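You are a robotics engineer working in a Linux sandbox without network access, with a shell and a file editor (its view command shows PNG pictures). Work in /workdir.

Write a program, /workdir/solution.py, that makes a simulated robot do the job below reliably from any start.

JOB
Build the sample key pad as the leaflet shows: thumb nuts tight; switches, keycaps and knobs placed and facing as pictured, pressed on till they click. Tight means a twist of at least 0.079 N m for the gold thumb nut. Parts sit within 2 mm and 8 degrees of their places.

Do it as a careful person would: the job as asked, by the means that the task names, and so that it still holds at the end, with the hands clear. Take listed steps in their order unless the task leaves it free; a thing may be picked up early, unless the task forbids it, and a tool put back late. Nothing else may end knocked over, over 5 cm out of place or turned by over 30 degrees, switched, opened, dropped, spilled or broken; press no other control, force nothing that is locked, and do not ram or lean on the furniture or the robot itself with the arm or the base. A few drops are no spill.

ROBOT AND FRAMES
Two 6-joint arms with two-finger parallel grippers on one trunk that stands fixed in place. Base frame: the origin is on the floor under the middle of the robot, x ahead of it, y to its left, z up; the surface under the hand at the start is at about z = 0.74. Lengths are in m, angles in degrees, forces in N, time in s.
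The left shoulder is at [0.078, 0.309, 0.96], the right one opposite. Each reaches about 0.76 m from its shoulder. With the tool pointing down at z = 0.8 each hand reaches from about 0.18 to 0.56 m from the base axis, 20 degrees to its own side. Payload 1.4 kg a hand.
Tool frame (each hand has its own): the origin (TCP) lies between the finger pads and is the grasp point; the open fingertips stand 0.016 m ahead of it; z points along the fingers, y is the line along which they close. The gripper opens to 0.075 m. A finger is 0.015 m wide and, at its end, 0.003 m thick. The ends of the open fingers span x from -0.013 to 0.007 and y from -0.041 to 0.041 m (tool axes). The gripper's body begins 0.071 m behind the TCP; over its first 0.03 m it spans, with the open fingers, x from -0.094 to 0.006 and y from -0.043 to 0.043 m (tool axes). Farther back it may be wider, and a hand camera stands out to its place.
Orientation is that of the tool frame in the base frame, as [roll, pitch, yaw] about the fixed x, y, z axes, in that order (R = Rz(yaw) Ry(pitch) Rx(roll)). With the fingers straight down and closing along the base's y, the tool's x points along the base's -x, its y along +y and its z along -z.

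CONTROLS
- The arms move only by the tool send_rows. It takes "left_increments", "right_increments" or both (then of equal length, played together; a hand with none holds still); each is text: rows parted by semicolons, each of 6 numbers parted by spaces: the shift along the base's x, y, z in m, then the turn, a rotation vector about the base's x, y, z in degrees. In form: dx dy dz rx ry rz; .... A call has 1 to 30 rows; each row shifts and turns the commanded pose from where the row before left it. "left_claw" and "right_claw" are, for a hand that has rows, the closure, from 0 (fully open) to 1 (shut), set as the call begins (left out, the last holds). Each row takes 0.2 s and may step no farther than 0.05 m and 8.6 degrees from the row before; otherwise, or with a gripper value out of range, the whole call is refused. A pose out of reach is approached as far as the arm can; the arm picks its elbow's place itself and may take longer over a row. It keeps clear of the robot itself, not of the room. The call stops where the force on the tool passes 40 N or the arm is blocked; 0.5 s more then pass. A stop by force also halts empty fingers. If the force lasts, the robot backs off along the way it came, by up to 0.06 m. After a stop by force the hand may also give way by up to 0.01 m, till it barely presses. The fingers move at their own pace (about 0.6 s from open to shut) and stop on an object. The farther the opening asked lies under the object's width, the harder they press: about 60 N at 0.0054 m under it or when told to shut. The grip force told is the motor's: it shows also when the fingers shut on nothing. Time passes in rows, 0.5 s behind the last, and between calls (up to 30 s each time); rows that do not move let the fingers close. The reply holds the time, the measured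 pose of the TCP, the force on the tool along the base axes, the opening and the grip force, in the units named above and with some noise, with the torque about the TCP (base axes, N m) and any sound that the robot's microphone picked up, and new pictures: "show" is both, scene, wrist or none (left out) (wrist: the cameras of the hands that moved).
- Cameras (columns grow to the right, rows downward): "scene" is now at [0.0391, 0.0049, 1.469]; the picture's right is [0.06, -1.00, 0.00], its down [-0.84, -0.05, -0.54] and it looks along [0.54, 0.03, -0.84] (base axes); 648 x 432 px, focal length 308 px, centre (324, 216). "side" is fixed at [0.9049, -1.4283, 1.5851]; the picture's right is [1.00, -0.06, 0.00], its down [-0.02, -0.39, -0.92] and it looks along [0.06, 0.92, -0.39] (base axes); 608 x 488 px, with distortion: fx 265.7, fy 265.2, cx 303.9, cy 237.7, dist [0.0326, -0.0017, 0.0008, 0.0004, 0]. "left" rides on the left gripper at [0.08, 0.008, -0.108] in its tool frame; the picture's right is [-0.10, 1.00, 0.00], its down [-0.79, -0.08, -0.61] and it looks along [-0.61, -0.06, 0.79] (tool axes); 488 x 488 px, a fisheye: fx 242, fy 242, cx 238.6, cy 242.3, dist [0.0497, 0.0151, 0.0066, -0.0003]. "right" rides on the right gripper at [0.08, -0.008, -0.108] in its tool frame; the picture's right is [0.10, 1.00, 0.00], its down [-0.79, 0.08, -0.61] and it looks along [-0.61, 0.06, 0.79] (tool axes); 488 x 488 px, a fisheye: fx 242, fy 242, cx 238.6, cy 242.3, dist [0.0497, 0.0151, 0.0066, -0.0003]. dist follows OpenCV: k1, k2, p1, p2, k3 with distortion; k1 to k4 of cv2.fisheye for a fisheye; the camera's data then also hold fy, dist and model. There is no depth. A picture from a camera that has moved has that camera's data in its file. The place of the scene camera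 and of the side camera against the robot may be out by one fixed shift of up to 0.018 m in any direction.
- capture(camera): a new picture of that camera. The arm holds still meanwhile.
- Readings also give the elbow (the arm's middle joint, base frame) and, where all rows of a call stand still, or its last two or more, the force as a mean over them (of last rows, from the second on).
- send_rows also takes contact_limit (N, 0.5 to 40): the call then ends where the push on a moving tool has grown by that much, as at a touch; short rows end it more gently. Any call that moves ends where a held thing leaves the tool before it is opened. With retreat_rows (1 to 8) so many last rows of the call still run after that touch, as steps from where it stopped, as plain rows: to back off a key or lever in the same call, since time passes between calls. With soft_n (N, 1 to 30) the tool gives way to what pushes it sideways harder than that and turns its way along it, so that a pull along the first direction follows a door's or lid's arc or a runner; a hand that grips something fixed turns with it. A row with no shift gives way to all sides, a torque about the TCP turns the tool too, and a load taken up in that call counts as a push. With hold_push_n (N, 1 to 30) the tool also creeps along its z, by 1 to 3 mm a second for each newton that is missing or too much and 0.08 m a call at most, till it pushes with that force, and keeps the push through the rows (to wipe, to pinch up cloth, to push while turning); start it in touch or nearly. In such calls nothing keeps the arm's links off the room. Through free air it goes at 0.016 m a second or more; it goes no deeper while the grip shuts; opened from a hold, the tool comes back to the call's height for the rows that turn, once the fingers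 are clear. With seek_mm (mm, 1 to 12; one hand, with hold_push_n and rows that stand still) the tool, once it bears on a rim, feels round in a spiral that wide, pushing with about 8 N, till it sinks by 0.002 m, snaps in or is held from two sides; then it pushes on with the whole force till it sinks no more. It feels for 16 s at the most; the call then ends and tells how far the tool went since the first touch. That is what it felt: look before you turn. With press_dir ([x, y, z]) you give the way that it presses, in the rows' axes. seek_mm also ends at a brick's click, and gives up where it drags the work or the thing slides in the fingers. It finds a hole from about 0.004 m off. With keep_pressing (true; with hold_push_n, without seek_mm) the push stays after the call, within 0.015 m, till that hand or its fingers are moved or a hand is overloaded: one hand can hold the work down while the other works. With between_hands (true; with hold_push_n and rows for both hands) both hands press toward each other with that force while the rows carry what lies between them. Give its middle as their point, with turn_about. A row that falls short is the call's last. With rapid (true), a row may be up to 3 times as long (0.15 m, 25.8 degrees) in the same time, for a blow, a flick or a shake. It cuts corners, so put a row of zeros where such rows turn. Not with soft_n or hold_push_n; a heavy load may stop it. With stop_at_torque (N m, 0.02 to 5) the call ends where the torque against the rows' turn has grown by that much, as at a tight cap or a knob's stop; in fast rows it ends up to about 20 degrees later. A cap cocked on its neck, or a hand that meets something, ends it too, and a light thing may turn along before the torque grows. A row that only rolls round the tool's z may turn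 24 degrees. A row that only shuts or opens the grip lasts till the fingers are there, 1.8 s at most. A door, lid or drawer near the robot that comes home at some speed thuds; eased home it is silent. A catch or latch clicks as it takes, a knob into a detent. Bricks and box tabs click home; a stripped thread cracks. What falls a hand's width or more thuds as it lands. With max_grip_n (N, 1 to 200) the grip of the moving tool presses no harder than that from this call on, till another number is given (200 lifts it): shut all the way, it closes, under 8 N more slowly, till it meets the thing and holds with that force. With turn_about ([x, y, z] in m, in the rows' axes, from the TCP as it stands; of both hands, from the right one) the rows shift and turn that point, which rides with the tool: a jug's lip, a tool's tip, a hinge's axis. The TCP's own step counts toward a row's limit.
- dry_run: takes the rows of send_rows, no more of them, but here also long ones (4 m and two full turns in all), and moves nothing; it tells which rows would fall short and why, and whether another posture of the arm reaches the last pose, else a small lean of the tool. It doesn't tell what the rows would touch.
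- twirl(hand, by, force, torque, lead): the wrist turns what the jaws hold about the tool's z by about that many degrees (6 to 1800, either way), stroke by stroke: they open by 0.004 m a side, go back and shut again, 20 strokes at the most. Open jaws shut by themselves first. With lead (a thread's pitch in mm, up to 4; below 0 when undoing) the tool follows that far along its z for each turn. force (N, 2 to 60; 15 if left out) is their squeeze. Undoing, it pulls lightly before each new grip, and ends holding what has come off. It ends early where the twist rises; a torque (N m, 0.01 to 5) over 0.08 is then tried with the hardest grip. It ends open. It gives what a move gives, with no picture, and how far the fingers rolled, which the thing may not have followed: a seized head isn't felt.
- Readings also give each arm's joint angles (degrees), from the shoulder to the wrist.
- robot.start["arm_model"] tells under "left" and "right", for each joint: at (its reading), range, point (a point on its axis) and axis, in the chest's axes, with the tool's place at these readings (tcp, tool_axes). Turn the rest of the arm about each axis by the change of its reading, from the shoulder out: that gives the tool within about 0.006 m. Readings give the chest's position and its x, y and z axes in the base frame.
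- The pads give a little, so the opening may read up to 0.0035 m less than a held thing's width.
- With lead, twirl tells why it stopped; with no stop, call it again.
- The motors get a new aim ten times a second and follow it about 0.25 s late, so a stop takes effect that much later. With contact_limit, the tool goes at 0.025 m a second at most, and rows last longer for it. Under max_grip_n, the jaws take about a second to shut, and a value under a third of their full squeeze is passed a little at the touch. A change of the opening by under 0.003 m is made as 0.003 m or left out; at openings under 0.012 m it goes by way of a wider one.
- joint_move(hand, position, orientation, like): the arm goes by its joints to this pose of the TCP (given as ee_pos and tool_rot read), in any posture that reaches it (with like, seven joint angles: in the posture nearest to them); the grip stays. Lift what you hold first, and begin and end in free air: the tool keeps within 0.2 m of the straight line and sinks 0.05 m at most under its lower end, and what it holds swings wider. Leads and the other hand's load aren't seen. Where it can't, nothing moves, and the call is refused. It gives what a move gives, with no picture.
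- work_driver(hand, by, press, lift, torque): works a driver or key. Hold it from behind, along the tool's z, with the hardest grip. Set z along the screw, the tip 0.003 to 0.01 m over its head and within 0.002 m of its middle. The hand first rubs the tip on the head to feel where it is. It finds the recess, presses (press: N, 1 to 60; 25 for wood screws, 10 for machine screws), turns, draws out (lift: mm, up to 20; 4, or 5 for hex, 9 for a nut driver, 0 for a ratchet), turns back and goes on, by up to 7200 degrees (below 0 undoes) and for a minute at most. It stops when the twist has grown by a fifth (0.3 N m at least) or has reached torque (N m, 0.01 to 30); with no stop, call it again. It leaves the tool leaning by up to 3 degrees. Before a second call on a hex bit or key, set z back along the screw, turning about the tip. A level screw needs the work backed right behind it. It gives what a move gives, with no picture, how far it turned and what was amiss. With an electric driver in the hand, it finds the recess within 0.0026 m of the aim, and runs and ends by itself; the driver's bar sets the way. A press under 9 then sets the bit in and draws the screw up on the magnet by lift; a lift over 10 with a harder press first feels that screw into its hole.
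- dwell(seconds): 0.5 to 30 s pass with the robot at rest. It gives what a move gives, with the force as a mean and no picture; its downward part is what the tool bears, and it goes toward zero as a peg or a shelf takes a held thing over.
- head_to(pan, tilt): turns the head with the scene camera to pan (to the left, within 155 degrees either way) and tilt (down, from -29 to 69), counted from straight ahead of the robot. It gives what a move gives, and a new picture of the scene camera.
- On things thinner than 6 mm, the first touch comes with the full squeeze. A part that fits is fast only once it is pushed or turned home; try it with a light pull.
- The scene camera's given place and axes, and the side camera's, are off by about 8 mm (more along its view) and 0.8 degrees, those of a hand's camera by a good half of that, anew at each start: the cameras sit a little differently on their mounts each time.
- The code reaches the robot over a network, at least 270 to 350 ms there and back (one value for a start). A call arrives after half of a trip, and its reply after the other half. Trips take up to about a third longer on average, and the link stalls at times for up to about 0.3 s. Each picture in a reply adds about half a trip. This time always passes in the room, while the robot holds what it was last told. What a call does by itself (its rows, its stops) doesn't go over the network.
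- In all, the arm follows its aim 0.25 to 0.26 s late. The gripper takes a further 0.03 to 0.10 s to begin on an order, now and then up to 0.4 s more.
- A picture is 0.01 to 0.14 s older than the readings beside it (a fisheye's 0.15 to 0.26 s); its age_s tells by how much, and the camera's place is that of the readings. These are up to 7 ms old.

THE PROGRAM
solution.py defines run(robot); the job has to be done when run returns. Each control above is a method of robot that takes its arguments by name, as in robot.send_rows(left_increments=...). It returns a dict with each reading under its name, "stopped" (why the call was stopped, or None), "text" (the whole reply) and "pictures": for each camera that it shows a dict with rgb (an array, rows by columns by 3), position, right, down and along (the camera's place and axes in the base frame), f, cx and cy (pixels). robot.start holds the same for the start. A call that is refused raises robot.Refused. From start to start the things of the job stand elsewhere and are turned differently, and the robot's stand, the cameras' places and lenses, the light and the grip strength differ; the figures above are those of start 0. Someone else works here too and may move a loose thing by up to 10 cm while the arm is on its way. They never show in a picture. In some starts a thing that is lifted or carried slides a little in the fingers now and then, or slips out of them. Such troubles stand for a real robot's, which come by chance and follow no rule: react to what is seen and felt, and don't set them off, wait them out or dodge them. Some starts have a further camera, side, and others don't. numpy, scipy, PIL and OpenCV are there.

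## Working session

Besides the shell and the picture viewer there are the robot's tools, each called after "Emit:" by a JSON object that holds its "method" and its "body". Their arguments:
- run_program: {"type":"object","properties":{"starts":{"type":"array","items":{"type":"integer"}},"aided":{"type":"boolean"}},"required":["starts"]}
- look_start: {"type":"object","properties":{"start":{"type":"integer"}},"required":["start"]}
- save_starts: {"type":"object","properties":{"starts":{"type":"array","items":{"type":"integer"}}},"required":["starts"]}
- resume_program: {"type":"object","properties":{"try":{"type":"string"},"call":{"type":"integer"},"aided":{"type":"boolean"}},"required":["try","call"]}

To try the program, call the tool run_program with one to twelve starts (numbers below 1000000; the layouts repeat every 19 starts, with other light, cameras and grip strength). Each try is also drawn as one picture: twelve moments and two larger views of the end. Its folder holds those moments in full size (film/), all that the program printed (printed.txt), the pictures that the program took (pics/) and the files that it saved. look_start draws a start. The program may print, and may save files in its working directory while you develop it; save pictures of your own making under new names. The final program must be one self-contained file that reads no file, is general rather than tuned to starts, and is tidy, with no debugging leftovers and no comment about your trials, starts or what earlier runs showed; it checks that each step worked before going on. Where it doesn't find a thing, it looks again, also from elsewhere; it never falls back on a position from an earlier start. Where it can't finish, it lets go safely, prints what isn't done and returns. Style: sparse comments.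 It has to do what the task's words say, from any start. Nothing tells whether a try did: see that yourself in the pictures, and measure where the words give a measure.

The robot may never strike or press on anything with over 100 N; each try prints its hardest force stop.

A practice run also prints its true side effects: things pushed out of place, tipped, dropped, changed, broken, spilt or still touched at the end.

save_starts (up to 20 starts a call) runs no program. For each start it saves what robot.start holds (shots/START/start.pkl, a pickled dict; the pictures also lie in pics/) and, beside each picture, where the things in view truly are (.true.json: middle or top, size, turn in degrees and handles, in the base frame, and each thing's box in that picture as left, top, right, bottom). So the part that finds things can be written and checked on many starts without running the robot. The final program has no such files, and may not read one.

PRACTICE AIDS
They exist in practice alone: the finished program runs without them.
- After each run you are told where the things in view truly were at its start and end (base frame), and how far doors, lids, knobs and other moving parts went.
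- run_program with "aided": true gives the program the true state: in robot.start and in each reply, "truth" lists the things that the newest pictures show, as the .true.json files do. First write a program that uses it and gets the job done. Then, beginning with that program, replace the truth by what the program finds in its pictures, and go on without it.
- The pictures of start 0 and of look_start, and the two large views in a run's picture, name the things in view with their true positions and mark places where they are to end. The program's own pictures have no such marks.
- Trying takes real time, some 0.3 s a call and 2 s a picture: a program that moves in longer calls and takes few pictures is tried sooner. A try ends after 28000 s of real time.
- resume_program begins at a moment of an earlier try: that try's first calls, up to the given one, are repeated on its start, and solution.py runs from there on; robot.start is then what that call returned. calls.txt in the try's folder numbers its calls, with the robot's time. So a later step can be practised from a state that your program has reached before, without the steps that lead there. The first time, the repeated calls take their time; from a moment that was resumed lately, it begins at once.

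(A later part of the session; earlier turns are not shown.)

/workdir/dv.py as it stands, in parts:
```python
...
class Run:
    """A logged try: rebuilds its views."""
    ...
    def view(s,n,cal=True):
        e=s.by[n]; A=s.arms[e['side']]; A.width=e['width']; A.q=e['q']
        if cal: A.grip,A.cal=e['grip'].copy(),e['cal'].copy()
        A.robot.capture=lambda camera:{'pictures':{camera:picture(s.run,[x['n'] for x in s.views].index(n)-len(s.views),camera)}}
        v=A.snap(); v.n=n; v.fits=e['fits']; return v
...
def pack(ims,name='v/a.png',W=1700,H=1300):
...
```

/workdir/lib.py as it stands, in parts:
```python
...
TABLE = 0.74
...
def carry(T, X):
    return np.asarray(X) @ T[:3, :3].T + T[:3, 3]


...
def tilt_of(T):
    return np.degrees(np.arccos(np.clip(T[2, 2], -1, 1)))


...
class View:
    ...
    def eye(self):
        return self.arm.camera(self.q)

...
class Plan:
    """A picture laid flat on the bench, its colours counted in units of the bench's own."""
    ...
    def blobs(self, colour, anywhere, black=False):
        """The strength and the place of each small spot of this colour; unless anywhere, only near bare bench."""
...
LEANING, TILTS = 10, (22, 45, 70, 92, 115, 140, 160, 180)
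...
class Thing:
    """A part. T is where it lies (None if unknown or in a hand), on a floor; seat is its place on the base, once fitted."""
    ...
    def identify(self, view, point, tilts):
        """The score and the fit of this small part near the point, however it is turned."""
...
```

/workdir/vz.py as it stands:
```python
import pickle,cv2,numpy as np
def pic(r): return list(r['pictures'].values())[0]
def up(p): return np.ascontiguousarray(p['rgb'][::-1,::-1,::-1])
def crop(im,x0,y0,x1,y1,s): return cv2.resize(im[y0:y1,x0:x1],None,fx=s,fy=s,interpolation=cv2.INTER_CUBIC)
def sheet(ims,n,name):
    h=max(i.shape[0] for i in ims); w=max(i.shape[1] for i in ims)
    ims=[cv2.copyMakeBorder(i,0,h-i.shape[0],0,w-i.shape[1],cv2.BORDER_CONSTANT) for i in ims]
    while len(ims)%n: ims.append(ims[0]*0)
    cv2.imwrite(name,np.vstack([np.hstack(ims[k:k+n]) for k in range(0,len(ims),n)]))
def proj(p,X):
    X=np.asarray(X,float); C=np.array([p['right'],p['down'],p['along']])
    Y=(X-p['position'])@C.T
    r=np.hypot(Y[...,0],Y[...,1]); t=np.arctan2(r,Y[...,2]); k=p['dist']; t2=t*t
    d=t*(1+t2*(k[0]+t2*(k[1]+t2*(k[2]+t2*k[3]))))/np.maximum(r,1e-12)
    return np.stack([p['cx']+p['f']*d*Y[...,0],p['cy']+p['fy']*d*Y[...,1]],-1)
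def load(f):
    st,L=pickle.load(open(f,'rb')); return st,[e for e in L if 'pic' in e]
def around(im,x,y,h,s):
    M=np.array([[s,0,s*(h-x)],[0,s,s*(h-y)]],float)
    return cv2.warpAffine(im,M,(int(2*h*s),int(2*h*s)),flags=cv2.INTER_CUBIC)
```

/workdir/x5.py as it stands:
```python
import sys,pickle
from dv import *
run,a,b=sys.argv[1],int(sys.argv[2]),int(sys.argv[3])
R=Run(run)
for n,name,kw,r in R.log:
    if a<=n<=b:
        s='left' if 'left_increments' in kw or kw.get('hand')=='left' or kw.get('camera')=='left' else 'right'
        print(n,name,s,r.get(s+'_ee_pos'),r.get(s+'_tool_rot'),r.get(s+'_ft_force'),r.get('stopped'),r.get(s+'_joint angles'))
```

Emit:
{"method": "run_program", "body": {"starts": [266,267,272], "aided": true}}

```text
start 266: the program ran to its end; ended at 1062 s after 576 calls; force stops 0; side effects: wkey pause is still touched; picture: runs/074_start266/film.png
truly, at the start (base frame, m): key pad base middle [0.454, 0.014, 0.755], turned -9.0 degrees; key pad board middle [0.417, 0.297, 0.752], turned -115.0 degrees; switch plate middle [0.582, 0.289, 0.758], turned -89.0 degrees; gold thumb nut middle [0.418, -0.159, 0.747], turned 106.0 degrees; plain silver knob middle [0.54, -0.168, 0.748], turned -33.0 degrees; gold thumb nut middle [0.605, -0.203, 0.747], turned -24.0 degrees; plain silver knob middle [0.396, -0.222, 0.748], turned -45.0 degrees; red key switch middle [0.69, -0.264, 0.748], turned -80.0 degrees; brown key switch middle [0.584, -0.06, 0.748], turned 172.0 degrees; blue key switch middle [0.351, -0.207, 0.748], turned 69.0 degrees; yellow key switch middle [0.682, -0.153, 0.748], turned 113.0 degrees; white back keycap middle [0.667, 0.056, 0.745], turned 68.0 degrees; green play keycap middle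 [0.518, 0.192, 0.745], turned -55.0 degrees; orange pause keycap middle [0.607, 0.101, 0.745], turned -157.0 degrees; grey skip keycap middle [0.485, -0.274, 0.745], turned 59.0 degrees; corroded grey battery middle [0.61, -0.46, 0.766], turned -90.0 degrees
truly, at the end (base frame, m): key pad base middle [0.301, -0.004, 0.755], turned -90.0 degrees; key pad board middle [0.302, -0.004, 0.766], turned -90.0 degrees; switch plate middle [0.236, 0.134, 0.742], turned -90.0 degrees; gold thumb nut middle [0.418, -0.159, 0.747], turned 106.0 degrees; plain silver knob middle [0.54, -0.168, 0.748], turned -33.0 degrees; gold thumb nut middle [0.605, -0.203, 0.747], turned -24.0 degrees; plain silver knob middle [0.422, -0.292, 0.748], turned -70.0 degrees; red key switch middle [0.69, -0.264, 0.748], turned -80.0 degrees; brown key switch middle [0.38, -0.266, 0.748], turned -91.0 degrees; blue key switch middle [0.351, -0.207, 0.748], turned 69.0 degrees; yellow key switch middle [0.682, -0.153, 0.748], turned 113.0 degrees; white back keycap middle [0.667, 0.056, 0.745], turned 68.0 degrees; green play keycap middle [0.518, 0.192, 0.745], turned -55.0 degrees; orange pause keycap middle [0.437, 0.179, 0.75], turned 148.0 degrees; grey skip keycap middle [0.485, -0.274, 0.745], turned 59.0 degrees; battery cover middle [0.495, -0.665, 0.82], turned -90.0 degrees
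long FAILED
small OK
calls 576 pictures 287 sim 1062.3 MB 182 cpu 169 real 1203

start 267: the program ran to its end; ended at 840 s after 398 calls; force stops 0; side effects: none; picture: runs/074_start267/film.png
truly, at the start (base frame, m): key pad base middle [0.376, 0.066, 0.755], turned -3.0 degrees; key pad board middle [0.398, 0.402, 0.753], turned 88.0 degrees; switch plate middle [0.488, 0.346, 0.746], turned -92.0 degrees; gold thumb nut middle [0.504, 0.207, 0.747], turned 48.0 degrees; plain silver knob middle [0.533, -0.024, 0.748], turned -116.0 degrees; gold thumb nut middle [0.559, -0.092, 0.747], turned 26.0 degrees; plain silver knob middle [0.339, -0.196, 0.748], turned 109.0 degrees; red key switch middle [0.585, -0.186, 0.748], turned -145.0 degrees; brown key switch middle [0.573, 0.1, 0.748], turned -84.0 degrees; blue key switch middle [0.533, 0.132, 0.748], turned 81.0 degrees; yellow key switch middle [0.444, 0.183, 0.748], turned 158.0 degrees; white back keycap middle [0.269, -0.197, 0.745], turned 121.0 degrees; green play keycap middle [0.405, 0.253, 0.745], turned 6.0 degrees; orange pause keycap middle [0.382, 0.196, 0.745], turned 136.0 degrees; grey skip keycap middle [0.36, -0.009, 0.745], turned -54.0 degrees; leaflet middle [0.755, 0.146, 0.873], turned -92.0 degrees
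truly, at the end (base frame, m): key pad base middle [0.324, 0.0, 0.755], turned -90.0 degrees; key pad board middle [0.323, 0.001, 0.766], turned -90.0 degrees; switch plate middle [0.323, 0.001, 0.76], turned -90.0 degrees; gold thumb nut middle [0.504, 0.207, 0.747], turned 48.0 degrees; plain silver knob middle [0.533, -0.024, 0.748], turned -116.0 degrees; gold thumb nut middle [0.559, -0.092, 0.747], turned 26.0 degrees; plain silver knob middle [0.339, -0.196, 0.748], turned 109.0 degrees; red key switch middle [0.364, -0.244, 0.748], turned -90.0 degrees; brown key switch middle [0.413, 0.117, 0.748], turned 90.0 degrees; blue key switch middle [0.533, 0.132, 0.748], turned 81.0 degrees; yellow key switch middle [0.444, 0.183, 0.748], turned 158.0 degrees; white back keycap middle [0.269, -0.197, 0.745], turned 121.0 degrees; green play keycap middle [0.405, 0.253, 0.745], turned 6.0 degrees; orange pause keycap middle [0.382, 0.196, 0.745], turned 136.0 degrees; grey skip keycap middle [0.462, 0.135, 0.745], turned 0.0 degrees; battery cover middle [0.445, -0.615, 0.82], turned -90.0 degrees
long OK
small OK
small OK
calls 398 pictures 171 sim 839.5 MB 180 cpu 131 real 934

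start 272: the program ran to its end; ended at 1074 s after 504 calls; force stops 0; side effects: none; picture: runs/074_start272/film.png
truly, at the start (base frame, m): key pad base middle [0.341, 0.095, 0.755], turned -76.0 degrees; key pad board middle [0.365, 0.278, 0.753], turned -179.0 degrees; switch plate middle [0.518, 0.269, 0.758], turned -89.0 degrees; gold thumb nut middle [0.446, 0.113, 0.747], turned -104.0 degrees; plain silver knob middle [0.502, -0.121, 0.748], turned 87.0 degrees; gold thumb nut middle [0.6, 0.013, 0.747], turned -134.0 degrees; plain silver knob middle [0.342, -0.146, 0.748], turned -100.0 degrees; red key switch middle [0.534, -0.164, 0.748], turned -14.0 degrees; brown key switch middle [0.533, 0.125, 0.748], turned -152.0 degrees; blue key switch middle [0.506, -0.026, 0.748], turned -50.0 degrees; yellow key switch middle [0.389, -0.026, 0.748], turned 92.0 degrees; white back keycap middle [0.562, 0.014, 0.745], turned -8.0 degrees; green play keycap middle [0.443, -0.056, 0.745], turned 171.0 degrees; orange pause keycap middle [0.56, -0.325, 0.745], turned -114.0 degrees; grey skip keycap middle [0.429, 0.071, 0.745], turned -54.0 degrees; battery cover middle [0.445, -0.715, 0.82], turned -90.0 degrees
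truly, at the end (base frame, m): key pad base middle [0.319, -0.001, 0.755], turned -89.0 degrees; key pad board middle [0.32, -0.001, 0.766], turned -89.0 degrees; switch plate middle [0.232, -0.059, 0.742], turned -80.0 degrees; gold thumb nut middle [0.446, 0.113, 0.747], turned -104.0 degrees; plain silver knob middle [0.502, -0.121, 0.748], turned 87.0 degrees; gold thumb nut middle [0.6, 0.013, 0.747], turned -134.0 degrees; plain silver knob middle [0.626, -0.191, 0.749], turned -92.0 degrees; red key switch middle [0.377, -0.234, 0.748], turned 92.0 degrees; brown key switch middle [0.533, 0.125, 0.748], turned -152.0 degrees; blue key switch middle [0.506, -0.026, 0.748], turned -50.0 degrees; yellow key switch middle [0.388, -0.026, 0.748], turned 92.0 degrees; white back keycap middle [0.562, 0.014, 0.745], turned -8.0 degrees; green play keycap middle [0.443, -0.056, 0.745], turned 171.0 degrees; orange pause keycap middle [0.56, -0.325, 0.745], turned -114.0 degrees; grey skip keycap middle [0.429, 0.071, 0.745], turned -54.0 degrees; corroded grey battery middle [0.56, -0.51, 0.766], turned -90.0 degrees
long FAILED
small OK
calls 504 pictures 263 sim 1073.4 MB 182 cpu 292 real 1247
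```

```bash
cd /workdir; for s in 266 267 272; do echo "== $s"; grep -n "DROPPED\|CASE\|SHOVE\|shoved\|STUCK\|ERROR\|plan \|found\|TIME" runs/074_start$s/dev.txt | cut -c1-220 | head -70; done
```

```text
== 266
6:[51 112s] plan base tilt 0 left at [464.  21. 760.] swing 25 tilt 14 clash 0 direct
17:[96 185s] plan board tilt 1 left at [417. 275. 760.] swing -21 tilt 1 clash 0 direct
30:[116 228s] plan plate tilt 0 left at [591. 291. 772.] swing -87 tilt 6 clash 43 direct
36:[129 253s] DROPPED plate [([0.258, 0.059, 0.751], -90.0, 23)] [([0.301, -0.004, 0.755], -90.0, 0)]
37:[129 253s]   STUCK fumbled
39:[132 257s]   found plate [0.27 0.06 0.75] tilt 22 [([0.258, 0.059, 0.751], -90.0, 23)]
41:[132 257s] plan NONE plate [0.27 0.06 0.75] tilt 22
42:[132 257s]   SHOVE plate [0.27 0.06 0.75]
44:[139 285s]   found plate [0.26 0.14 0.74] tilt 0 [([0.248, 0.133, 0.742], -88.0, 0)]
45:[139 285s]   shoved True [([0.248, 0.133, 0.742], -88.0, 0)] [([0.301, -0.004, 0.755], -90.0, 0)]
46:[139 285s] plan plate tilt 0 left at [261. 137. 757.] swing -49 tilt 7 clash 19 direct
54:[155 312s] plan plate tilt 0 left at [260. 139. 758.] swing -51 tilt 16 clash 24 direct
63:[170 334s] plan plate tilt 0 right at [260. 136. 758.] swing 27 tilt 17 clash 26 direct
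65:[174 347s] plan NONE plate [0.24 0.14 0.74] tilt 0
66:[174 347s]   SHOVE plate [0.24 0.14 0.74]
67:[174 347s]   shoved False [([0.236, 0.134, 0.742], -90.0, 0)] [([0.301, -0.004, 0.755], -90.0, 0)]
68:[174 347s]   STUCK no hand can get at the plate
71:[199 388s]   found plate [0.25 0.14 0.74] tilt 0 [([0.236, 0.134, 0.742], -90.0, 0)]
72:[199 388s] plan NONE plate [0.25 0.14 0.74] tilt 0
73:[199 388s]   SHOVE plate [0.25 0.14 0.74]
74:[199 388s]   shoved False [([0.236, 0.134, 0.742], -90.0, 0)] [([0.301, -0.004, 0.755], -90.0, 0)]
75:[199 388s]   STUCK no hand can get at the plate
78:[220 424s]   found plate [0.25 0.14 0.74] tilt 0 [([0.236, 0.134, 0.742], -90.0, 0)]
79:[220 424s] plan NONE plate [0.25 0.14 0.74] tilt 0
80:[220 424s]   SHOVE plate [0.25 0.14 0.74]
81:[220 424s]   shoved False [([0.236, 0.134, 0.742], -90.0, 0)] [([0.301, -0.004, 0.755], -90.0, 0)]
82:[220 424s]   STUCK no hand can get at the plate
85:[257 487s]   found plate [0.25 0.14 0.74] tilt 0 [([0.236, 0.134, 0.742], -90.0, 0)]
86:[257 487s] plan NONE plate [0.25 0.14 0.74] tilt 0
87:[257 487s]   SHOVE plate [0.25 0.14 0.74]
88:[257 487s]   shoved False [([0.236, 0.134, 0.742], -90.0, 0)] [([0.301, -0.004, 0.755], -90.0, 0)]
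89:[257 487s]   STUCK no hand can get at the plate
92:[281 542s]   found plate [0.25 0.14 0.74] tilt 0 [([0.236, 0.134, 0.742], -90.0, 0)]
93:[281 542s] plan NONE plate [0.25 0.14 0.74] tilt 0
94:[281 542s]   SHOVE plate [0.25 0.14 0.74]
95:[281 542s]   shoved False [([0.236, 0.134, 0.742], -90.0, 0)] [([0.301, -0.004, 0.755], -90.0, 0)]
96:[281 542s]   STUCK no hand can get at the plate
99:[305 581s]   found plate [0.25 0.14 0.74] tilt 0 [([0.236, 0.134, 0.742], -90.0, 0)]
100:[305 581s] plan NONE plate [0.25 0.14 0.74] tilt 0
101:[305 581s]   SHOVE plate [0.25 0.14 0.74]
102:[305 581s]   shoved False [([0.236, 0.134, 0.742], -90.0, 0)] [([0.301, -0.004, 0.755], -90.0, 0)]
103:[305 581s]   STUCK no hand can get at the plate
106:[329 620s]   found plate [0.25 0.14 0.74] tilt 0 [([0.236, 0.134, 0.742], -90.0, 0)]
107:[329 620s] plan NONE plate [0.25 0.14 0.74] tilt 0
108:[329 620s]   SHOVE plate [0.25 0.14 0.74]
109:[329 620s]   shoved False [([0.236, 0.134, 0.742], -90.0, 0)] [([0.301, -0.004, 0.755], -90.0, 0)]
110:[329 620s]   STUCK no hand can get at the plate
111:[329 620s] CASE long FAILED [([0.301, -0.004, 0.755], -90.0, 0)] [([0.302, -0.004, 0.766], -90.0, 0)] [([0.236, 0.134, 0.742], -90.0, 0)]
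112:[329 620s] plan brown switch tilt 0 right at [588. -56. 756.] swing -32 tilt 42 clash 0 via right at [421. -99. 757.] swing -89 tilt 42
121:[344 660s] plan brown switch tilt 0 right at [ 427. -104.  762.] swing 1 tilt 0 clash 0 direct
129:[355 683s]   STUCK the right arm was stopped on its way
131:[361 695s]   found brown switch [ 0.24 -0.19  0.75] tilt 110 [([0.23, -0.19, 0.747], -101.0, 145)]
132:[361 695s] plan brown switch tilt 110 right at [ 247. -187.  757.] swing -40 tilt 29 clash 0 via right at [ 363. -259.  758.] swing -71 tilt 13
134:[366 702s] plan brown switch tilt 147 right at [ 247. -188.  757.] swing -41 tilt 29 clash 0 via right at [ 346. -252.  759.] swing 20 tilt 41
143:[381 732s] plan brown switch tilt 71 right at [ 355. -245.  757.] swing 22 tilt 29 clash 0 via right at [ 354. -256.  757.] swing -7 tilt 41
145:[384 739s] plan brown switch tilt 83 right at [ 359. -243.  757.] swing 22 tilt 29 clash 1 via right at [ 353. -260.  756.] swing 21 tilt 53
152:[393 754s]   STUCK the right arm was stopped on its way
154:[399 763s]   found brown switch [ 0.36 -0.24  0.75] tilt 85 [([0.348, -0.244, 0.748], -72.0, 75)]
155:[399 763s] plan brown switch tilt 85 right at [ 362. -239.  758.] swing 6 tilt 14 clash 3 via right at [ 369. -264.  758.] swing -6 tilt 48
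165:[416 795s] plan brown switch tilt 0 right at [ 376. -262.  761.] swing -6 tilt 0 clash 0 direct
175:[433 824s] CASE small brown switch OK
176:[433 824s] plan orange cap tilt 0 left at [611. 103. 757.] swing 44 tilt 42 clash 0 via left at [442. 152. 757.] swing 21 tilt 42
185:[448 853s] plan orange cap tilt 0 left at [456. 149. 757.] swing 22 tilt 0 clash 0 direct
191:[460 875s] DROPPED orange cap [([0.627, 0.06, 0.745], -73.0, 180)] [([0.301, -0.004, 0.755], -90.0, 0)]
192:[460 875s]   STUCK fumbled
194:[466 886s]   found orange cap [0.64 0.06 0.74] tilt 179 [([0.627, 0.06, 0.745], -73.0, 180)]
195:[466 886s] plan orange cap tilt 179 left at [629.  61. 757.] swing 38 tilt 41 clash 0 via left at [440. 152. 757.] swing 21 tilt 41
204:[480 913s] plan orange cap tilt 179 left at [458. 149. 757.] swing 20 tilt 0 clash 0 via left at [450. 120. 757.] swing 24 tilt 0
213:[494 936s] plan orange cap tilt 179 left at [449. 123. 757.] swing 24 tilt 0 clash 0 via left at [450. 120. 757.] swing 24 tilt 0
222:[508 955s] plan orange cap tilt 179 left at [451. 122. 757.] swing 24 tilt 0 clash 0 via left at [482. 152. 757.] swing 19 tilt 0
== 267
4:[43 79s] plan grey cap tilt 0 left at [354. -11. 757.] swing -6 tilt 0 clash 0 via left at [458. 136. 757.] swing 22 tilt 0
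16:[63 127s] plan base tilt 0 left at [370.  66. 758.] swing 34 tilt 0 clash 0 direct
27:[108 203s] plan board tilt 6 left at [386. 435. 761.] swing 66 tilt 6 clash 0 direct
34:[124 240s] DROPPED board [([0.282, 0.102, 0.759], -81.0, 15)] [([0.324, 0.0, 0.755], -90.0, 0)]
35:[124 240s]   STUCK fumbled
37:[127 243s]   found board [0.28 0.1  0.76] tilt 14 [([0.282, 0.102, 0.759], -81.0, 15)]
39:[127 243s] plan board tilt 14 left at [280.  74. 769.] swing -33 tilt 14 clash 0 direct
52:[146 275s] plan plate tilt 0 left at [477. 349. 760.] swing -97 tilt 0 clash 103 direct
58:[158 296s] DROPPED plate [([0.378, -0.032, 0.742], -93.0, 0)] [([0.324, 0.0, 0.755], -90.0, 0)]
59:[158 296s]   STUCK fumbled
61:[162 308s]   found plate [ 0.37 -0.03  0.74] tilt 0 [([0.378, -0.032, 0.742], -93.0, 0)]
63:[162 308s] plan plate tilt 0 right at [374. -26. 756.] swing 47 tilt 0 clash 131 direct
67:[170 323s]   SHOVE plate [ 0.37 -0.03  0.74]
69:[179 378s]   found plate [0.38 0.09 0.74] tilt 0 [([0.385, 0.085, 0.742], -93.0, 0)]
70:[179 378s]   shoved True [([0.385, 0.085, 0.742], -93.0, 0)] [([0.324, 0.0, 0.755], -90.0, 0)]
71:[179 378s] plan plate tilt 0 right at [380. 107. 757.] swing 36 tilt 15 clash 0 direct
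78:[194 409s] DROPPED plate [([0.267, 0.047, 0.742], -100.0, 0)] [([0.324, 0.0, 0.755], -90.0, 0)]
79:[194 409s]   STUCK fumbled
81:[198 419s]   found plate [0.26 0.05 0.74] tilt 0 [([0.267, 0.047, 0.742], -100.0, 0)]
83:[198 419s] plan plate tilt 0 left at [259.  33. 758.] swing -45 tilt 30 clash 87 direct
95:[217 452s] CASE long OK [([0.324, 0.0, 0.755], -90.0, 0)] [([0.323, 0.001, 0.766], -90.0, 0)] [([0.323, 0.001, 0.76], -90.0, 0)]
96:[217 452s] plan red switch tilt 0 right at [ 581. -177.  761.] swing 111 tilt 0 clash 0 direct
104:[236 492s] DROPPED red switch [([0.219, -0.238, 0.748], 125.0, 90)] [([0.324, 0.0, 0.755], -90.0, 0)]
105:[236 492s]   STUCK fumbled
107:[242 503s]   found red switch [ 0.21 -0.24  0.75] tilt 94 [([0.219, -0.238, 0.748], 125.0, 90)]
108:[242 503s] plan NONE red switch [ 0.21 -0.24  0.75] tilt 94
114:[259 537s]   found red switch [ 0.36 -0.24  0.75] tilt 93 [([0.358, -0.244, 0.748], 128.0, 90)]
115:[259 537s] plan red switch tilt 93 right at [ 351. -244.  757.] swing 26 tilt 41 clash 0 via right at [ 356. -246.  757.] swing -134 tilt 29
125:[277 576s] plan red switch tilt 0 right at [ 361. -238.  762.] swing 49 tilt 0 clash 0 direct
135:[295 611s] CASE small red switch OK
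136:[295 611s] plan brown switch tilt 0 left at [565. 108. 761.] swing 117 tilt 0 clash 0 direct
143:[310 642s] DROPPED brown switch [([0.653, 0.263, 0.747], -177.0, 145)] [([0.324, 0.0, 0.755], -90.0, 0)]
144:[310 642s]   STUCK fumbled
146:[324 690s]   found brown switch [0.64 0.27 0.75] tilt 149 [([0.653, 0.263, 0.747], -177.0, 145)]
147:[324 690s] plan NONE brown switch [0.64 0.27 0.75] tilt 149
154:[343 736s]   found brown switch [0.4  0.15 0.75] tilt 142 [([0.405, 0.147, 0.747], -115.0, 145)]
155:[343 736s] plan brown switch tilt 142 left at [392. 154. 757.] swing 1 tilt 41 clash 0 via left at [401. 150. 758.] swing 109 tilt 24
166:[363 776s] plan brown switch tilt 76 left at [402. 137. 757.] swing -64 tilt 30 clash 0 via left at [393. 144. 757.] swing 25 tilt 46
168:[367 787s] plan brown switch tilt 87 left at [402. 139. 757.] swing -65 tilt 29 clash 0 via left at [393. 144. 758.] swing 27 tilt 45
177:[381 812s] plan brown switch tilt 0 left at [405. 143. 762.] swing 25 tilt 0 clash 0 direct
187:[398 840s] CASE small brown switch OK
== 272
6:[49 101s] plan base tilt 0 left at [337.  92. 759.] swing -40 tilt 0 clash 0 direct
19:[105 196s] plan board tilt 0 left at [334. 270. 759.] swing -84 tilt 0 clash 0 direct
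32:[125 244s] plan plate tilt 1 left at [515. 257. 769.] swing -84 tilt 1 clash 40 direct
38:[137 269s] DROPPED plate [([0.351, -0.095, 0.759], -134.0, 7)] [([0.319, -0.001, 0.755], -89.0, 0)]
39:[137 269s]   STUCK fumbled
41:[142 282s]   found plate [ 0.34 -0.1   0.76] tilt 7 [([0.351, -0.095, 0.759], -134.0, 7)]
43:[142 282s] plan plate tilt 7 right at [340. -99. 772.] swing 8 tilt 7 clash 3 direct
49:[154 301s] DROPPED plate [([0.261, -0.057, 0.742], -79.0, 0)] [([0.319, -0.001, 0.755], -89.0, 0)]
50:[154 301s]   STUCK fumbled
52:[157 304s]   found plate [ 0.25 -0.06  0.74] tilt 1 [([0.261, -0.057, 0.742], -79.0, 0)]
54:[157 304s] plan plate tilt 1 right at [249. -46. 759.] swing 49 tilt 30 clash 61 direct
62:[173 333s] plan plate tilt 1 right at [249. -68. 757.] swing 52 tilt 31 clash 117 direct
70:[189 359s] plan plate tilt 1 right at [245. -54. 755.] swing 51 tilt 49 clash 42 via right at [ 306. -248.  756.] swing -66 tilt 49
80:[206 386s] plan plate tilt 1 right at [249. -88. 755.] swing 54 tilt 31 clash 129 direct
82:[209 390s] plan plate tilt 1 right at [ 246. -112.  757.] swing -117 tilt 31 clash 33 direct
90:[226 423s] plan plate tilt 2 right at [ 244. -106.  757.] swing 61 tilt 31 clash 35 direct
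99:[242 455s] plan plate tilt 1 right at [ 244. -112.  756.] swing -118 tilt 31 clash 32 direct
101:[246 467s] plan NONE plate [ 0.22 -0.06  0.74] tilt 1
102:[246 467s]   SHOVE plate [ 0.22 -0.06  0.74]
103:[246 467s]   shoved False [([0.234, -0.062, 0.742], -79.0, 0)] [([0.319, -0.001, 0.755], -89.0, 0)]
104:[246 467s]   STUCK no hand can get at the plate
107:[268 506s]   found plate [ 0.22 -0.06  0.75] tilt 0 [([0.234, -0.062, 0.742], -79.0, 0)]
108:[268 506s] plan NONE plate [ 0.22 -0.06  0.75] tilt 0
109:[268 506s]   SHOVE plate [ 0.22 -0.06  0.75]
110:[268 506s]   shoved False [([0.234, -0.062, 0.742], -79.0, 0)] [([0.319, -0.001, 0.755], -89.0, 0)]
111:[268 506s]   STUCK no hand can get at the plate
114:[292 549s]   found plate [ 0.22 -0.06  0.75] tilt 0 [([0.234, -0.062, 0.742], -79.0, 0)]
115:[292 549s] plan NONE plate [ 0.22 -0.06  0.75] tilt 0
116:[292 549s]   SHOVE plate [ 0.22 -0.06  0.75]
117:[292 549s]   shoved False [([0.234, -0.062, 0.742], -79.0, 0)] [([0.319, -0.001, 0.755], -89.0, 0)]
118:[292 549s]   STUCK no hand can get at the plate
121:[316 591s]   found plate [ 0.22 -0.06  0.75] tilt 0 [([0.234, -0.062, 0.742], -79.0, 0)]
122:[316 591s] plan NONE plate [ 0.22 -0.06  0.75] tilt 0
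123:[316 591s]   SHOVE plate [ 0.22 -0.06  0.75]
124:[316 591s]   shoved False [([0.234, -0.062, 0.742], -79.0, 0)] [([0.319, -0.001, 0.755], -89.0, 0)]
125:[316 591s]   STUCK no hand can get at the plate
128:[337 630s]   found plate [ 0.22 -0.06  0.75] tilt 0 [([0.234, -0.062, 0.742], -79.0, 0)]
129:[337 630s] plan NONE plate [ 0.22 -0.06  0.75] tilt 0
130:[337 630s]   SHOVE plate [ 0.22 -0.06  0.75]
131:[337 630s]   shoved False [([0.234, -0.062, 0.742], -79.0, 0)] [([0.319, -0.001, 0.755], -89.0, 0)]
132:[337 630s]   STUCK no hand can get at the plate
135:[358 671s]   found plate [ 0.22 -0.06  0.75] tilt 0 [([0.234, -0.062, 0.742], -79.0, 0)]
136:[358 671s] plan NONE plate [ 0.22 -0.06  0.75] tilt 0
137:[358 671s]   SHOVE plate [ 0.22 -0.06  0.75]
138:[358 671s]   shoved False [([0.234, -0.062, 0.742], -79.0, 0)] [([0.319, -0.001, 0.755], -89.0, 0)]
139:[358 671s]   STUCK no hand can get at the plate
140:[358 671s] CASE long FAILED [([0.319, -0.001, 0.755], -89.0, 0)] [([0.32, -0.001, 0.766], -89.0, 0)] [([0.234, -0.062, 0.742], -79.0, 0)]
141:[358 671s] plan red switch tilt 0 right at [ 517. -172.  761.] swing 58 tilt 0 clash 0 direct
148:[374 713s] DROPPED red switch [([0.202, -0.102, 0.748], -174.0, 90)] [([0.319, -0.001, 0.755], -89.0, 0)]
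149:[374 713s]   STUCK fumbled
151:[380 725s]   found red switch [ 0.19 -0.1   0.75] tilt 91 [([0.202, -0.102, 0.748], -174.0, 90)]
152:[380 725s] plan NONE red switch [ 0.19 -0.1   0.75] tilt 91
159:[398 765s]   found red switch [ 0.35 -0.24  0.75] tilt 90 [([0.369, -0.236, 0.748], -145.0, 90)]
160:[398 765s] plan red switch tilt 90 right at [ 346. -234.  757.] swing 111 tilt 30 clash 0 via right at [ 353. -244.  758.] swing 19 tilt 48
169:[414 801s] plan red switch tilt 0 right at [ 357. -242.  760.] swing 18 tilt 0 clash 0 direct
179:[432 831s] CASE small red switch OK
180:[432 831s] plan silver knob tilt 0 right at [ 329. -151.  757.] swing -32 tilt 0 clash 0 direct
186:[444 851s] DROPPED silver knob [([0.502, -0.121, 0.748], 87.0, 0), ([0.626, -0.191, 0.749], -92.0, 90)] [([0.319, -0.001, 0.755], -89.0, 0)]
187:[444 851s]   STUCK fumbled
189:[504 1073s] TIME CAP
```

```bash
cd /workdir; sed -n 46,66p runs/074_start266/dev.txt | cut -c1-200; echo ...; sed -n 194,300p runs/074_start266/dev.txt | grep -v "try q\|held q\|confirm\|grip" | cut -c1-200; echo; sed -n 54,101p runs/074_start272/dev.txt | cut -c1-170; ls runs/074_start266 | head -20; cat t6.py | head -40
```

```text
[139 285s] plan plate tilt 0 left at [261. 137. 757.] swing -49 tilt 7 clash 19 direct
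[141 290s]   confirm plate True pics 1 q 0.81 moved [ 0.8 -1.6 -0.1 -0.6  0.1 -0.4]
[143 293s]     try q 0.83 arm [ 0.7 -0.2 -4.3] fit [ 0.6 -0.5 -0.2]
[145 295s]     try q 0.81 arm [-1.2  0.5 -4.4] fit [0.8 0.7 0.1]
[147 298s]     try q 0.81 arm [-1.4  0.  -3.7] fit [ 0.   0.3 -0.2]
[149 301s]     try q 0.82 arm [ 0.7 -0.8 -4.2] fit [-0.1 -0.3  0.2]
[151 304s]     try q 0.79 arm [ 0.2  0.3 -3.3] fit [-0.7 -0.8 -0.2]
[153 308s]     try q 0.81 arm [-0.4 -0.2 -3.4] fit [ 0.1  0.4 -0.2]
[155 312s] plan plate tilt 0 left at [260. 139. 758.] swing -51 tilt 16 clash 24 direct
[157 314s]   confirm plate True pics 1 q 0.82 moved [-0.1  0.5  0.1 -0.2 -0.1  0.1]
[159 317s]     try q 0.83 arm [ 1.1 -1.1 -4.2] fit [-0.4 -0.  -0.3]
[161 320s]     try q 0.83 arm [-0.6 -0.2 -4.3] fit [-0.4 -0.3 -0.1]
[163 323s]     try q 0.83 arm [-0.7 -0.6 -3.9] fit [-0.1 -0.1  0. ]
[165 326s]     try q 0.83 arm [-0.9  0.9 -3.9] fit [-0.  -0.2  0.2]
[167 329s]     try q 0.82 arm [ 0.  -0.1 -3.5] fit [-0.   0.4 -0.1]
[167 329s]   grip miss [-0.   0.3 -3.6] q 0.82 floor -0.6 tip 0.3
[168 331s]   grip False w 14.4
[170 334s] plan plate tilt 0 right at [260. 136. 758.] swing 27 tilt 17 clash 26 direct
[174 347s]   confirm plate True pics 2 q 0.80 moved [ -1.7 -14.5   0.8   0.1  -0.2  -1.7]
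[174 347s] plan NONE plate [0.24 0.14 0.74] tilt 0
[174 347s]   SHOVE plate [0.24 0.14 0.74]
...
[466 886s]   found orange cap [0.64 0.06 0.74] tilt 179 [([0.627, 0.06, 0.745], -73.0, 180)]
[466 886s] plan orange cap tilt 179 left at [629.  61. 757.] swing 38 tilt 41 clash 0 via left at [440. 152. 757.] swing 21 tilt 41
[480 913s]   put orange cap [-7.9 -3.3 -0.2 -0.1  0.1  0.6]
[480 913s] plan orange cap tilt 179 left at [458. 149. 757.] swing 20 tilt 0 clash 0 via left at [450. 120. 757.] swing 24 tilt 0
[494 936s]   put orange cap [ 0.8  2.7 -0.2 -0.5 -0.  -0.2]
[494 936s] plan orange cap tilt 179 left at [449. 123. 757.] swing 24 tilt 0 clash 0 via left at [450. 120. 757.] swing 24 tilt 0
[508 955s]   put orange cap [-1.1  1.5 -0.2 -0.6  0.1  0.5]
[508 955s] plan orange cap tilt 179 left at [451. 122. 757.] swing 24 tilt 0 clash 0 via left at [482. 152. 757.] swing 19 tilt 0
[522 976s]   put orange cap [ 0.5  0.1 -0.3 -1.1  0.1  0.1]
[522 976s] plan orange cap tilt 178 left at [481. 152. 757.] swing 19 tilt 0 clash 0 via left at [482. 152. 757.] swing 19 tilt 1
[536 995s]   put orange cap [-0.2 -0.3 -0.2 -0.1 -0.5 -0.1]
[536 995s] plan orange cap tilt 179 left at [482. 152. 757.] swing 19 tilt 0 clash 0 via left at [418. 152. 757.] swing 22 tilt 0
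[550 1016s]   put orange cap [-0.   2.5 -0.2 -0.1  0.1  0.1]
[550 1016s] plan orange cap tilt 179 left at [422. 154. 758.] swing 21 tilt 14 clash 0 via left at [416. 162. 759.] swing -68 tilt 53
[565 1041s]   put orange cap [-0.2  0.1 -0.7  1.5  0.4 -1.5]
[565 1041s] plan orange cap tilt 112 left at [416. 151. 757.] swing -68 tilt 0 clash 0 via left at [448. 185. 757.] swing -102 tilt 22
[576 1062s] TIME CAP

[157 304s] plan plate tilt 1 right at [249. -46. 759.] swing 49 tilt 30 clash 61 direct
[159 310s]   confirm plate True pics 1 q 0.86 moved [ 1.9 -1.  -1.3 -0.8  0.3 -0.1]
[161 314s]     try q 0.82 arm [ 1.4  1.7 -3.9] fit [-0.4 -0.2 -0.5]
[163 317s]     try q 0.83 arm [ 0.3 -1.2 -4.2] fit [ 0.1 -0.2 -0. ]
[165 320s]     try q 0.83 arm [ 0.5  0.9 -3.4] fit [-0.2 -0.  -0.3]
[167 323s]     try q 0.84 arm [ 0.7 -0.7 -4. ] fit [-0.4  0.1  0.2]
[169 326s]     try q 0.83 arm [-0.4  0.8 -3.2] fit [-0.1  0.1 -0.4]
[171 329s]     try q 0.84 arm [ 0.3  0.  -3.7] fit [-1.3  0.2  0.2]
[173 333s] plan plate tilt 1 right at [249. -68. 757.] swing 52 tilt 31 clash 117 direct
[175 336s]   confirm plate True pics 1 q 0.82 moved [ 0.4  1.1  0.9 -0.1  0.1 -0.2]
[177 340s]     try q 0.81 arm [ 3.4  0.4 -4.2] fit [-0.3 -0.7 -0.6]
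[179 343s]     try q 0.82 arm [ 2.8  0.7 -4.6] fit [ 0.3 -0.1 -0.2]
[181 346s]     try q 0.79 arm [-0.5  0.  -3.9] fit [-1.4 -0.5 -0. ]
[183 348s]     try q 0.81 arm [-0.1  0.9 -4. ] fit [-0.6  1.2 -0.1]
[185 352s]     try q 0.80 arm [ 1.7  2.4 -3.7] fit [-0.7  0.2 -0.3]
[187 355s]     try q 0.78 arm [-2.3 -0.8 -3.8] fit [-0.5  0.2  0.2]
[189 359s] plan plate tilt 1 right at [245. -54. 755.] swing 51 tilt 49 clash 42 via right at [ 306. -248.  756.] swing -66 tilt 49
[191 362s]   confirm plate True pics 1 q 0.81 moved [ 0.9  0.9 -0.1  0.3  0.1 -0.3]
[193 366s]     try q 0.76 arm [ 2.1  0.5 -3.2] fit [-0.6 -0.3 -0.4]
[195 369s]     try q 0.68 arm [ 0.4 -0.6 -3.3] fit [-0.2  0.2 -0.2]
[197 372s]     try q 0.67 arm [ 1.   0.5 -2.7] fit [-0.9  0.4 -0.3]
[199 375s]     try q 0.66 arm [-0.4 -0.1 -3. ] fit [ 0.3  0.  -0. ]
[201 378s]     try q 0.67 arm [-5.7 -8.5 -4.3] fit [-0.4 -0.4  0.4]
[203 381s]     try q 0.69 arm [ 2.3  1.  -2.5] fit [-0.8  0.5 -0.7]
[203 381s]   grip miss [ 1.4  1.5 -3.3] q 0.69 floor -3.2 tip -2.3
[204 383s]   grip False w 0.0
[206 386s] plan plate tilt 1 right at [249. -88. 755.] swing 54 tilt 31 clash 129 direct
[209 390s]   confirm plate True pics 2 q 0.80 moved [ -1.2 -11.1   2.3   0.2   0.2   5.3]
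[209 390s] plan plate tilt 1 right at [ 246. -112.  757.] swing -117 tilt 31 clash 33 direct
[212 402s]   confirm plate True pics 1 q 0.82 moved [-0.6  0.1  0.5 -0.5 -0.6 -0.2]
[214 405s]     try q 0.78 arm [-0.2 -0.3 -4.5] fit [-0.6  1.  -0.5]
[216 408s]     try q 0.78 arm [-0.6 -0.6 -4.7] fit [-0.3  0.  -0.3]
[218 411s]     try q 0.79 arm [ 3.   0.3 -4.7] fit [ 0.  -0.1 -0.1]
[220 414s]     try q 0.74 arm [-1.9 -0.7 -4.4] fit [ 0.2  0.  -0.1]
[222 417s]     try q 0.77 arm [ 0.8 -0.2 -4.7] fit [-0.1  0.1 -0. ]
[224 420s]     try q 0.76 arm [ 0.8 -0.5 -4.7] fit [-0.7 -0.1 -0.1]
[226 423s] plan plate tilt 2 right at [ 244. -106.  757.] swing 61 tilt 31 clash 35 direct
[229 434s]   confirm plate True pics 1 q 0.78 moved [ 1.9  0.7  1.   0.7  0.7 -0.4]
[231 438s]     try q 0.80 arm [ 1.2  1.2 -4. ] fit [ 0.6 -0.6 -0.5]
[233 440s]     try q 0.79 arm [-0.  -0.4 -4. ] fit [-0.2 -0.2 -0.3]
[235 443s]     try q 0.79 arm [-0.5 -1.3 -3.9] fit [-0.6  0.5  0.2]
[237 446s]     try q 0.79 arm [ 0.6  0.6 -3.7] fit [-0.4  0.  -0.2]
[239 450s]     try q 0.78 arm [-0.5 -0.4 -3.4] fit [-0.8  0.5 -0.2]
[239 450s]   grip miss [-1.3  0.1 -3.5] q 0.78 floor -1.6 tip -0.7
[240 452s]   grip False w 0.0
[242 455s] plan plate tilt 1 right at [ 244. -112.  756.] swing -118 tilt 31 clash 32 direct
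[246 467s]   confirm plate True pics 2 q 0.78 moved [-1.9 -9.8  0.9 -0.1 -0.6 -4.8]
[246 467s] plan NONE plate [ 0.22 -0.06  0.74] tilt 1
calls.txt
dev.txt
film
film.png
log.pkl
pics
printed.txt
sent.pkl
solution.py
from t5 import *
def desc(arm,P): 
    h=yaw_of(P@pose(R=rz(90)))-90; return '%s sw%d p%d'%(arm.side[0],wrap(h-arm.bearing(P[:3,3])),round(np.degrees(np.arccos(-P[2,2]))))
for k in map(int,sys.argv[1:]):
    D,J=bench(k); t0=time.time(); Ts,_=pickle.load(open('/tmp/st%d.pkl'%k,'rb'))
    used=[]
    for t in J.small:
        p=next(p for p in D.parts if p[0] in t.name and not any(p is u for u in used)); used.append(p)
        t.rests(p[2] if p[3]<3 else t.lying(p[2][:3,3],rz(yaw_of(p[2]))@ry(p[3]))); 
    J.map([v for v in map(D.view,D.survey) if k!=8 or v.arm.side=='left'])
    J.ready=[J.arms[0]]; log=[]; slow=[0]
    def pick(arm,thing,G):
        P=thing.T@G; c=J.clash_meter(thing)(P); log.append('%s:%s%s'%(thing.name[:7] if thing.kind not in('nut','knob') else thing.kind,desc(arm,P),' C%d'%c if c>25 else ''))
        J.heights(); arm.held,arm.hold,thing.T=thing,inv(thing.squared(G)),None; return True
    def put(arm,T):
        t=arm.held; arm.held=None; rest=min(t.spec.rests,key=lambda r:abs(r-tilt_of(T))); log[-1]+='>(%.2f,%.2f)'%tuple(T[:2,3])
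        t.rests(t.lying(carry(T,t.middle)*[1,1,0]+TABLE*UP,rz(yaw_of(T@pose(R=rz(90)))-90)@ry(rest)))
    def mount(arm,seat): arm.held=None
    def check(arm,thing,seat): return None
    J.pick,J.put,J.thread,J.screw_on,J.press_on,J.misfit=pick,put,mount,mount,mount,check
    J.look=lambda *a,**k:[]
    def prep():
        if len(J.ready)<2 and J.home is not None: J.ready.append(J.arms[1])
    for s in J.steps:
        t1=time.time()
        try: prep(); J.step(*s)
        except Stuck as e: log.append('!!! %s'%e)
        slow.append(time.time()-t1)
    print(k,'moves',len(log),'%.0fs max %.0fs'%(sum(slow),max(slow)),'; '.join(l for l in log if 'C' in l or '!!!' in l or "p50" in l or "yel" in l and k==8 or "blue" in l and k==15),flush=True)
```

```bash
cd /workdir; export OMP_NUM_THREADS=1 OPENBLAS_NUM_THREADS=1; sed -n 180,190p runs/074_start272/dev.txt | cut -c1-200; python3 x5.py 074_start272 438 470 2>/dev/null | cut -c1-110; cat dv.py | head -50; grep -h "plan plate tilt [012] " runs/0{39,43,49,51,54}_*/dev.txt | grep " 75[5-9].\] swing" | sed 's/.*swing/swing/' | awk '{print $4}' | sort -n | uniq -c
```

```text
[432 831s] plan silver knob tilt 0 right at [ 329. -151.  757.] swing -32 tilt 0 clash 0 direct
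[434 835s]   confirm silver knob True pics 1 q 0.55 moved [-1.9  2.3 -0.4 -0.   0.2 -0.3]
[436 839s]     try q 0.40 arm [1.3 0.9 0.7] fit [-0.3 -0.1  0.4]
[436 839s]   grip miss [1.1 0.8 0.8] q 0.40 floor 0.3 tip 0.2
[439 842s]     held q ['0.60', '0.69'] [-0.3  0.  -0.5  0.   0.  -0. ]
[439 842s]   grip True w 16.8 off [-0.8  0.  -0.4 -0.   0.2  0. ]
[444 851s] DROPPED silver knob [([0.502, -0.121, 0.748], 87.0, 0), ([0.626, -0.191, 0.749], -92.0, 90)] [([0.319, -0.001, 0.755], -89.0, 0)]
[444 851s]   STUCK fumbled
[444 851s]   SEARCH silver knob
[504 1073s] TIME CAP
438 send_rows right [0.3408, -0.1384, 0.7772] [179.3, 3.9, -178.5] [-0.3, 0.7, -0.2] None [27.1, 31.2, 0.0, 11
439 capture right None None None None None
440 send_rows right [0.6266, -0.1869, 0.7971] [-176.0, 54.1, -179.1] [-1.2, -0.3, 0.3] None [15.0, 48.9, 0.0, 
441 send_rows right [0.6265, -0.1854, 0.7978] [-175.9, 54.1, -178.8] [-0.7, -0.5, -0.5] None [15.2, 48.9, 0.0,
442 send_rows right [0.6254, -0.1866, 0.8146] [-175.8, 53.9, -178.8] [-0.7, 0.3, -1.7] None [15.1, 46.4, 0.0, 
443 send_rows right [0.6252, -0.1867, 0.8136] [-175.8, 53.8, -178.8] [0.1, 0.1, -0.1] None [15.1, 46.5, 0.0, 9
444 capture right None None None None None
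445 send_rows right [0.6015, -0.1871, 0.9063] [-176.6, 29.2, -164.1] [-3.6, -0.6, -1.0] None [12.5, 49.9, 0.0,
446 capture right None None None None None
447 capture right None None None None None
448 send_rows right [0.6125, -0.2217, 0.9127] [162.6, 8.8, 124.1] [-3.1, 0.5, -0.2] None [3.8, 63.0, 0.0, 25.5
449 dwell right [0.6137, -0.2215, 0.9146] [162.3, 9.0, 124.0] [-1.3, 0.9, -0.8] None [3.8, 63.1, 0.0, 25.1, 72
450 capture right None None None None None
451 capture right None None None None None
452 send_rows right [0.5936, -0.1593, 0.9108] [-160.9, 4.8, -94.4] [1.8, 0.8, 0.2] None [20.0, 55.7, 0.0, 40.8
453 send_rows right [0.5936, -0.1592, 0.9108] [-160.9, 4.8, -94.4] [2.1, 1.0, 0.1] None [20.0, 55.7, 0.0, 40.8
454 capture right None None None None None
455 capture right None None None None None
456 send_rows right [0.2775, -0.4271, 0.9697] [-178.2, 3.3, 165.7] [0.9, -0.4, 0.9] None [-27.4, 1.6, 0.0, 104
457 send_rows left [0.3995, 0.3255, 0.9096] [179.0, 0.3, -174.9] [1.0, 0.4, 0.6] None [-4.0, 25.9, 0.0, 88.6, 
458 capture left None None None None None
459 capture left None None None None None
460 send_rows left [0.5169, 0.3893, 0.9117] [179.7, 15.6, -174.9] [-0.9, -0.5, 0.6] None [-11.0, 40.4, 0.0, 64
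461 capture left None None None None None
462 capture left None None None None None
463 send_rows left [0.5615, 0.2291, 0.9118] [-179.2, 25.7, 175.7] [-1.1, 0.9, -0.1] None [8.0, 40.1, 0.0, 67.0
464 capture left None None None None None
465 capture left None None None None None
466 send_rows left [0.5041, 0.0497, 0.9044] [158.9, 1.4, 104.9] [-1.8, 2.1, -0.9] None [37.5, 52.6, 0.0, 48.5,
467 capture left None None None None None
468 capture left None None None None None
469 send_rows left [0.3658, -0.0122, 0.891] [179.1, -0.1, 104.9] [0.1, -0.6, 0.2] None [48.5, 50.1, 0.0, 53.3,
470 capture left None None None None None
from lib import *
from vz import sheet,load,pickle,around,up
np.set_printoptions(precision=2,suppress=True,linewidth=170)
def draw(v,sh,T,bl=(),s=4,pad=12,more=(),box=None):
    i=v.visible(sh,T,list(bl)); uv=v.project(carry(T,sh.points[i]))
    if not len(uv): uv=v.project(carry(T,sh.points))
    lo=np.floor(uv.min(0)-pad); hi=uv.max(0)+pad
    if box is not None: lo,hi=np.array(box[:2],float),np.array(box[2:],float)
    M=np.array([[s,0,-s*lo[0]],[0,s,-s*lo[1]]],float)
    im=cv2.warpAffine((255*(v.rgb[:,:,::-1]*v.gain/255).clip(0,1)**.8).astype(np.uint8),M,tuple(((hi-lo)*s).astype(int)),flags=cv2.INTER_CUBIC)
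    for pts,col in [(uv,(0,255,255))]+[(v.project(carry(T2,s2.points[v.visible(s2,T2,list(b2))])),(255,0,255)) for s2,T2,b2 in more]:
        for u in ((pts-lo)*s).round().astype(int): cv2.rectangle(im,tuple(u),tuple(u+(s>3)),col,-1)
    return np.ascontiguousarray(im[::-1,::-1])
class Fake:
    def __init__(s,st): s.start=st
def mkview(arm,e):
    arm.read(e['r']); arm.robot.capture=lambda camera:{'pictures':{camera:e['pic']}}
    return arm.snap()
import json,os
def picture(run,k,side):
    fs=sorted({int(f.split('_')[0]) for f in os.listdir(f'runs/{run}/pics')}); fs=[f for f in fs if f>0]; n=fs[k]
    p=json.load(open(f'runs/{run}/pics/{n:03d}_{side}.json')); p['rgb']=cv2.imread(f'runs/{run}/pics/{n:03d}_{side}.png')[:,:,::-1].copy(); return p
class Run:
    """A logged try: rebuilds its views."""
    def __init__(s,run):
        s.run=run; s.start,s.log,s.views=pickle.load(open(f'runs/{run}/log.pkl','rb'))
        if 'arm_model' not in s.start or len(s.start['pictures'])<3:
            import glob
            for f in sorted(glob.glob('runs/*_'+run.split('_')[1]+'/log.pkl'))[::-1]:
                st=pickle.load(open(f,'rb'))[0]
                if 'arm_model' in st and len(st['pictures'])>=3: s.start=st; break
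        s.arms={k:Arm(Fake(s.start),k) for k in ('left','right')}; s.by={e['n']:e for e in s.views}
    def view(s,n,cal=True):
        e=s.by[n]; A=s.arms[e['side']]; A.width=e['width']; A.q=e['q']
        if cal: A.grip,A.cal=e['grip'].copy(),e['cal'].copy()
        A.robot.capture=lambda camera:{'pictures':{camera:picture(s.run,[x['n'] for x in s.views].index(n)-len(s.views),camera)}}
        v=A.snap(); v.n=n; v.fits=e['fits']; return v
    def show(s,n,scale=3,box=None,names=None,pad=25):
        v=s.view(n); F=[f for f in v.fits if names is None or f[0] in names]
        if not F: return draw(v,SHAPES['nut'],pose([0,0,9]),s=scale if box else 1,box=box or (0,0,488,400))
        if box is None:
            uv=np.vstack([v.project(carry(f[2],SHAPES[f[0]].points)) for f in F]); box=np.r_[uv.min(0)-pad,uv.max(0)+pad].clip(0,488)
        im=draw(v,SHAPES[F[0][0]],F[0][2],v.hand,s=scale,box=box,more=[(SHAPES[f[0]],f[2],v.hand) for f in F[1:]])
        cv2.putText(im,f"{n} "+' '.join('%s %.2f'%(f[0],f[3]) for f in F),(3,14),0,.45,(255,255,255),1); return im
if 'pad' not in SHAPES: SHAPES['pad']=Shape().add(SHAPES['base']).add(SHAPES['board'], pose([0, 0, RAILS * MM])).add(SHAPES['plate'], pose([0, 0, (RAILS + BOARD_THICK) * MM]))
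def pack(ims,name='v/a.png',W=1700,H=1300):
    out=np.zeros((H,W,3),np.uint8); x=y=h=0; w=0
    for im in ims:
        im=im[:H,:W]
        if x+im.shape[1]>W: x=0;y+=h;h=0
      2 0
      1 29
```

```bash
cd /workdir; export OMP_NUM_THREADS=1 OPENBLAS_NUM_THREADS=1; cat > x6.py <<'E'
from dv import *
R=Run('074_start272')
ns=[e['n'] for e in R.views if 444<=e['n']<=456]
print(ns)
ims=[]
for n in ns[1::2][:3]+ns[:1]:
    v=R.view(n); im=cv2.resize(np.ascontiguousarray(v.rgb[::-1,::-1,::-1]).astype(np.uint8),None,fx=1.3,fy=1.3); ims.append(im)
    k=Thing('knob','silver'); pl=Plan(v,.007)
    print(n,[(round(float(s),2),xy.round(3)) for s,xy in pl.blobs('silver',False)][:12])
    p=np.array([.636,-.187,TABLE]); sc,f=k.identify(v,p,(0,*TILTS)); print('  id',round(sc,2),round(f.quality,2),f.count,round(tilt_of(v.eye@f.T)),carry(v.eye@f.T,k.middle).round(3))
pack(ims)
E
python3 x6.py
```

```text
[444, 446, 447, 450, 451, 454, 455]
446 [(0.69, array([ 0.49, -0.13])), (0.68, array([ 0.55, -0.  ])), (0.69, array([ 0.61, -0.21])), (0.48, array([0.65, 0.09])), (0.4, array([ 0.66, -0.09]))]
  id 0.48 0.53 103 84 [ 0.61 -0.2   0.74]
450 [(0.47, array([ 0.44, -0.27])), (0.51, array([ 0.44, -0.22])), (0.63, array([ 0.53, -0.53])), (0.69, array([ 0.62, -0.2 ])), (0.42, array([ 0.67, -0.09]))]
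  id 0.04 0.37 100 64 [ 0.62 -0.2   0.75]
454 [(0.46, array([ 0.29, -0.02])), (0.36, array([ 0.4 , -0.24])), (0.43, array([ 0.4 , -0.12])), (0.49, array([ 0.43, -0.27])), (0.41, array([ 0.43, -0.12])), (0.68, array([ 0.49, -0.13])), (0.61, array([0.55, 0.  ])), (0.69, array([ 0.61, -0.2 ])), (0.42, array([ 0.66, -0.09])), (0.37, array([ 0.66, -0.01])), (0.36, array([0.66, 0.02])), (0.35, array([0.66, 0.05]))]
  id 0.15 0.49 89 104 [ 0.61 -0.2   0.74]
444 [(0.34, array([ 0.57, -0.23]))]
  id -0.11 0.25 92 106 [ 0.63 -0.19  0.74]
```

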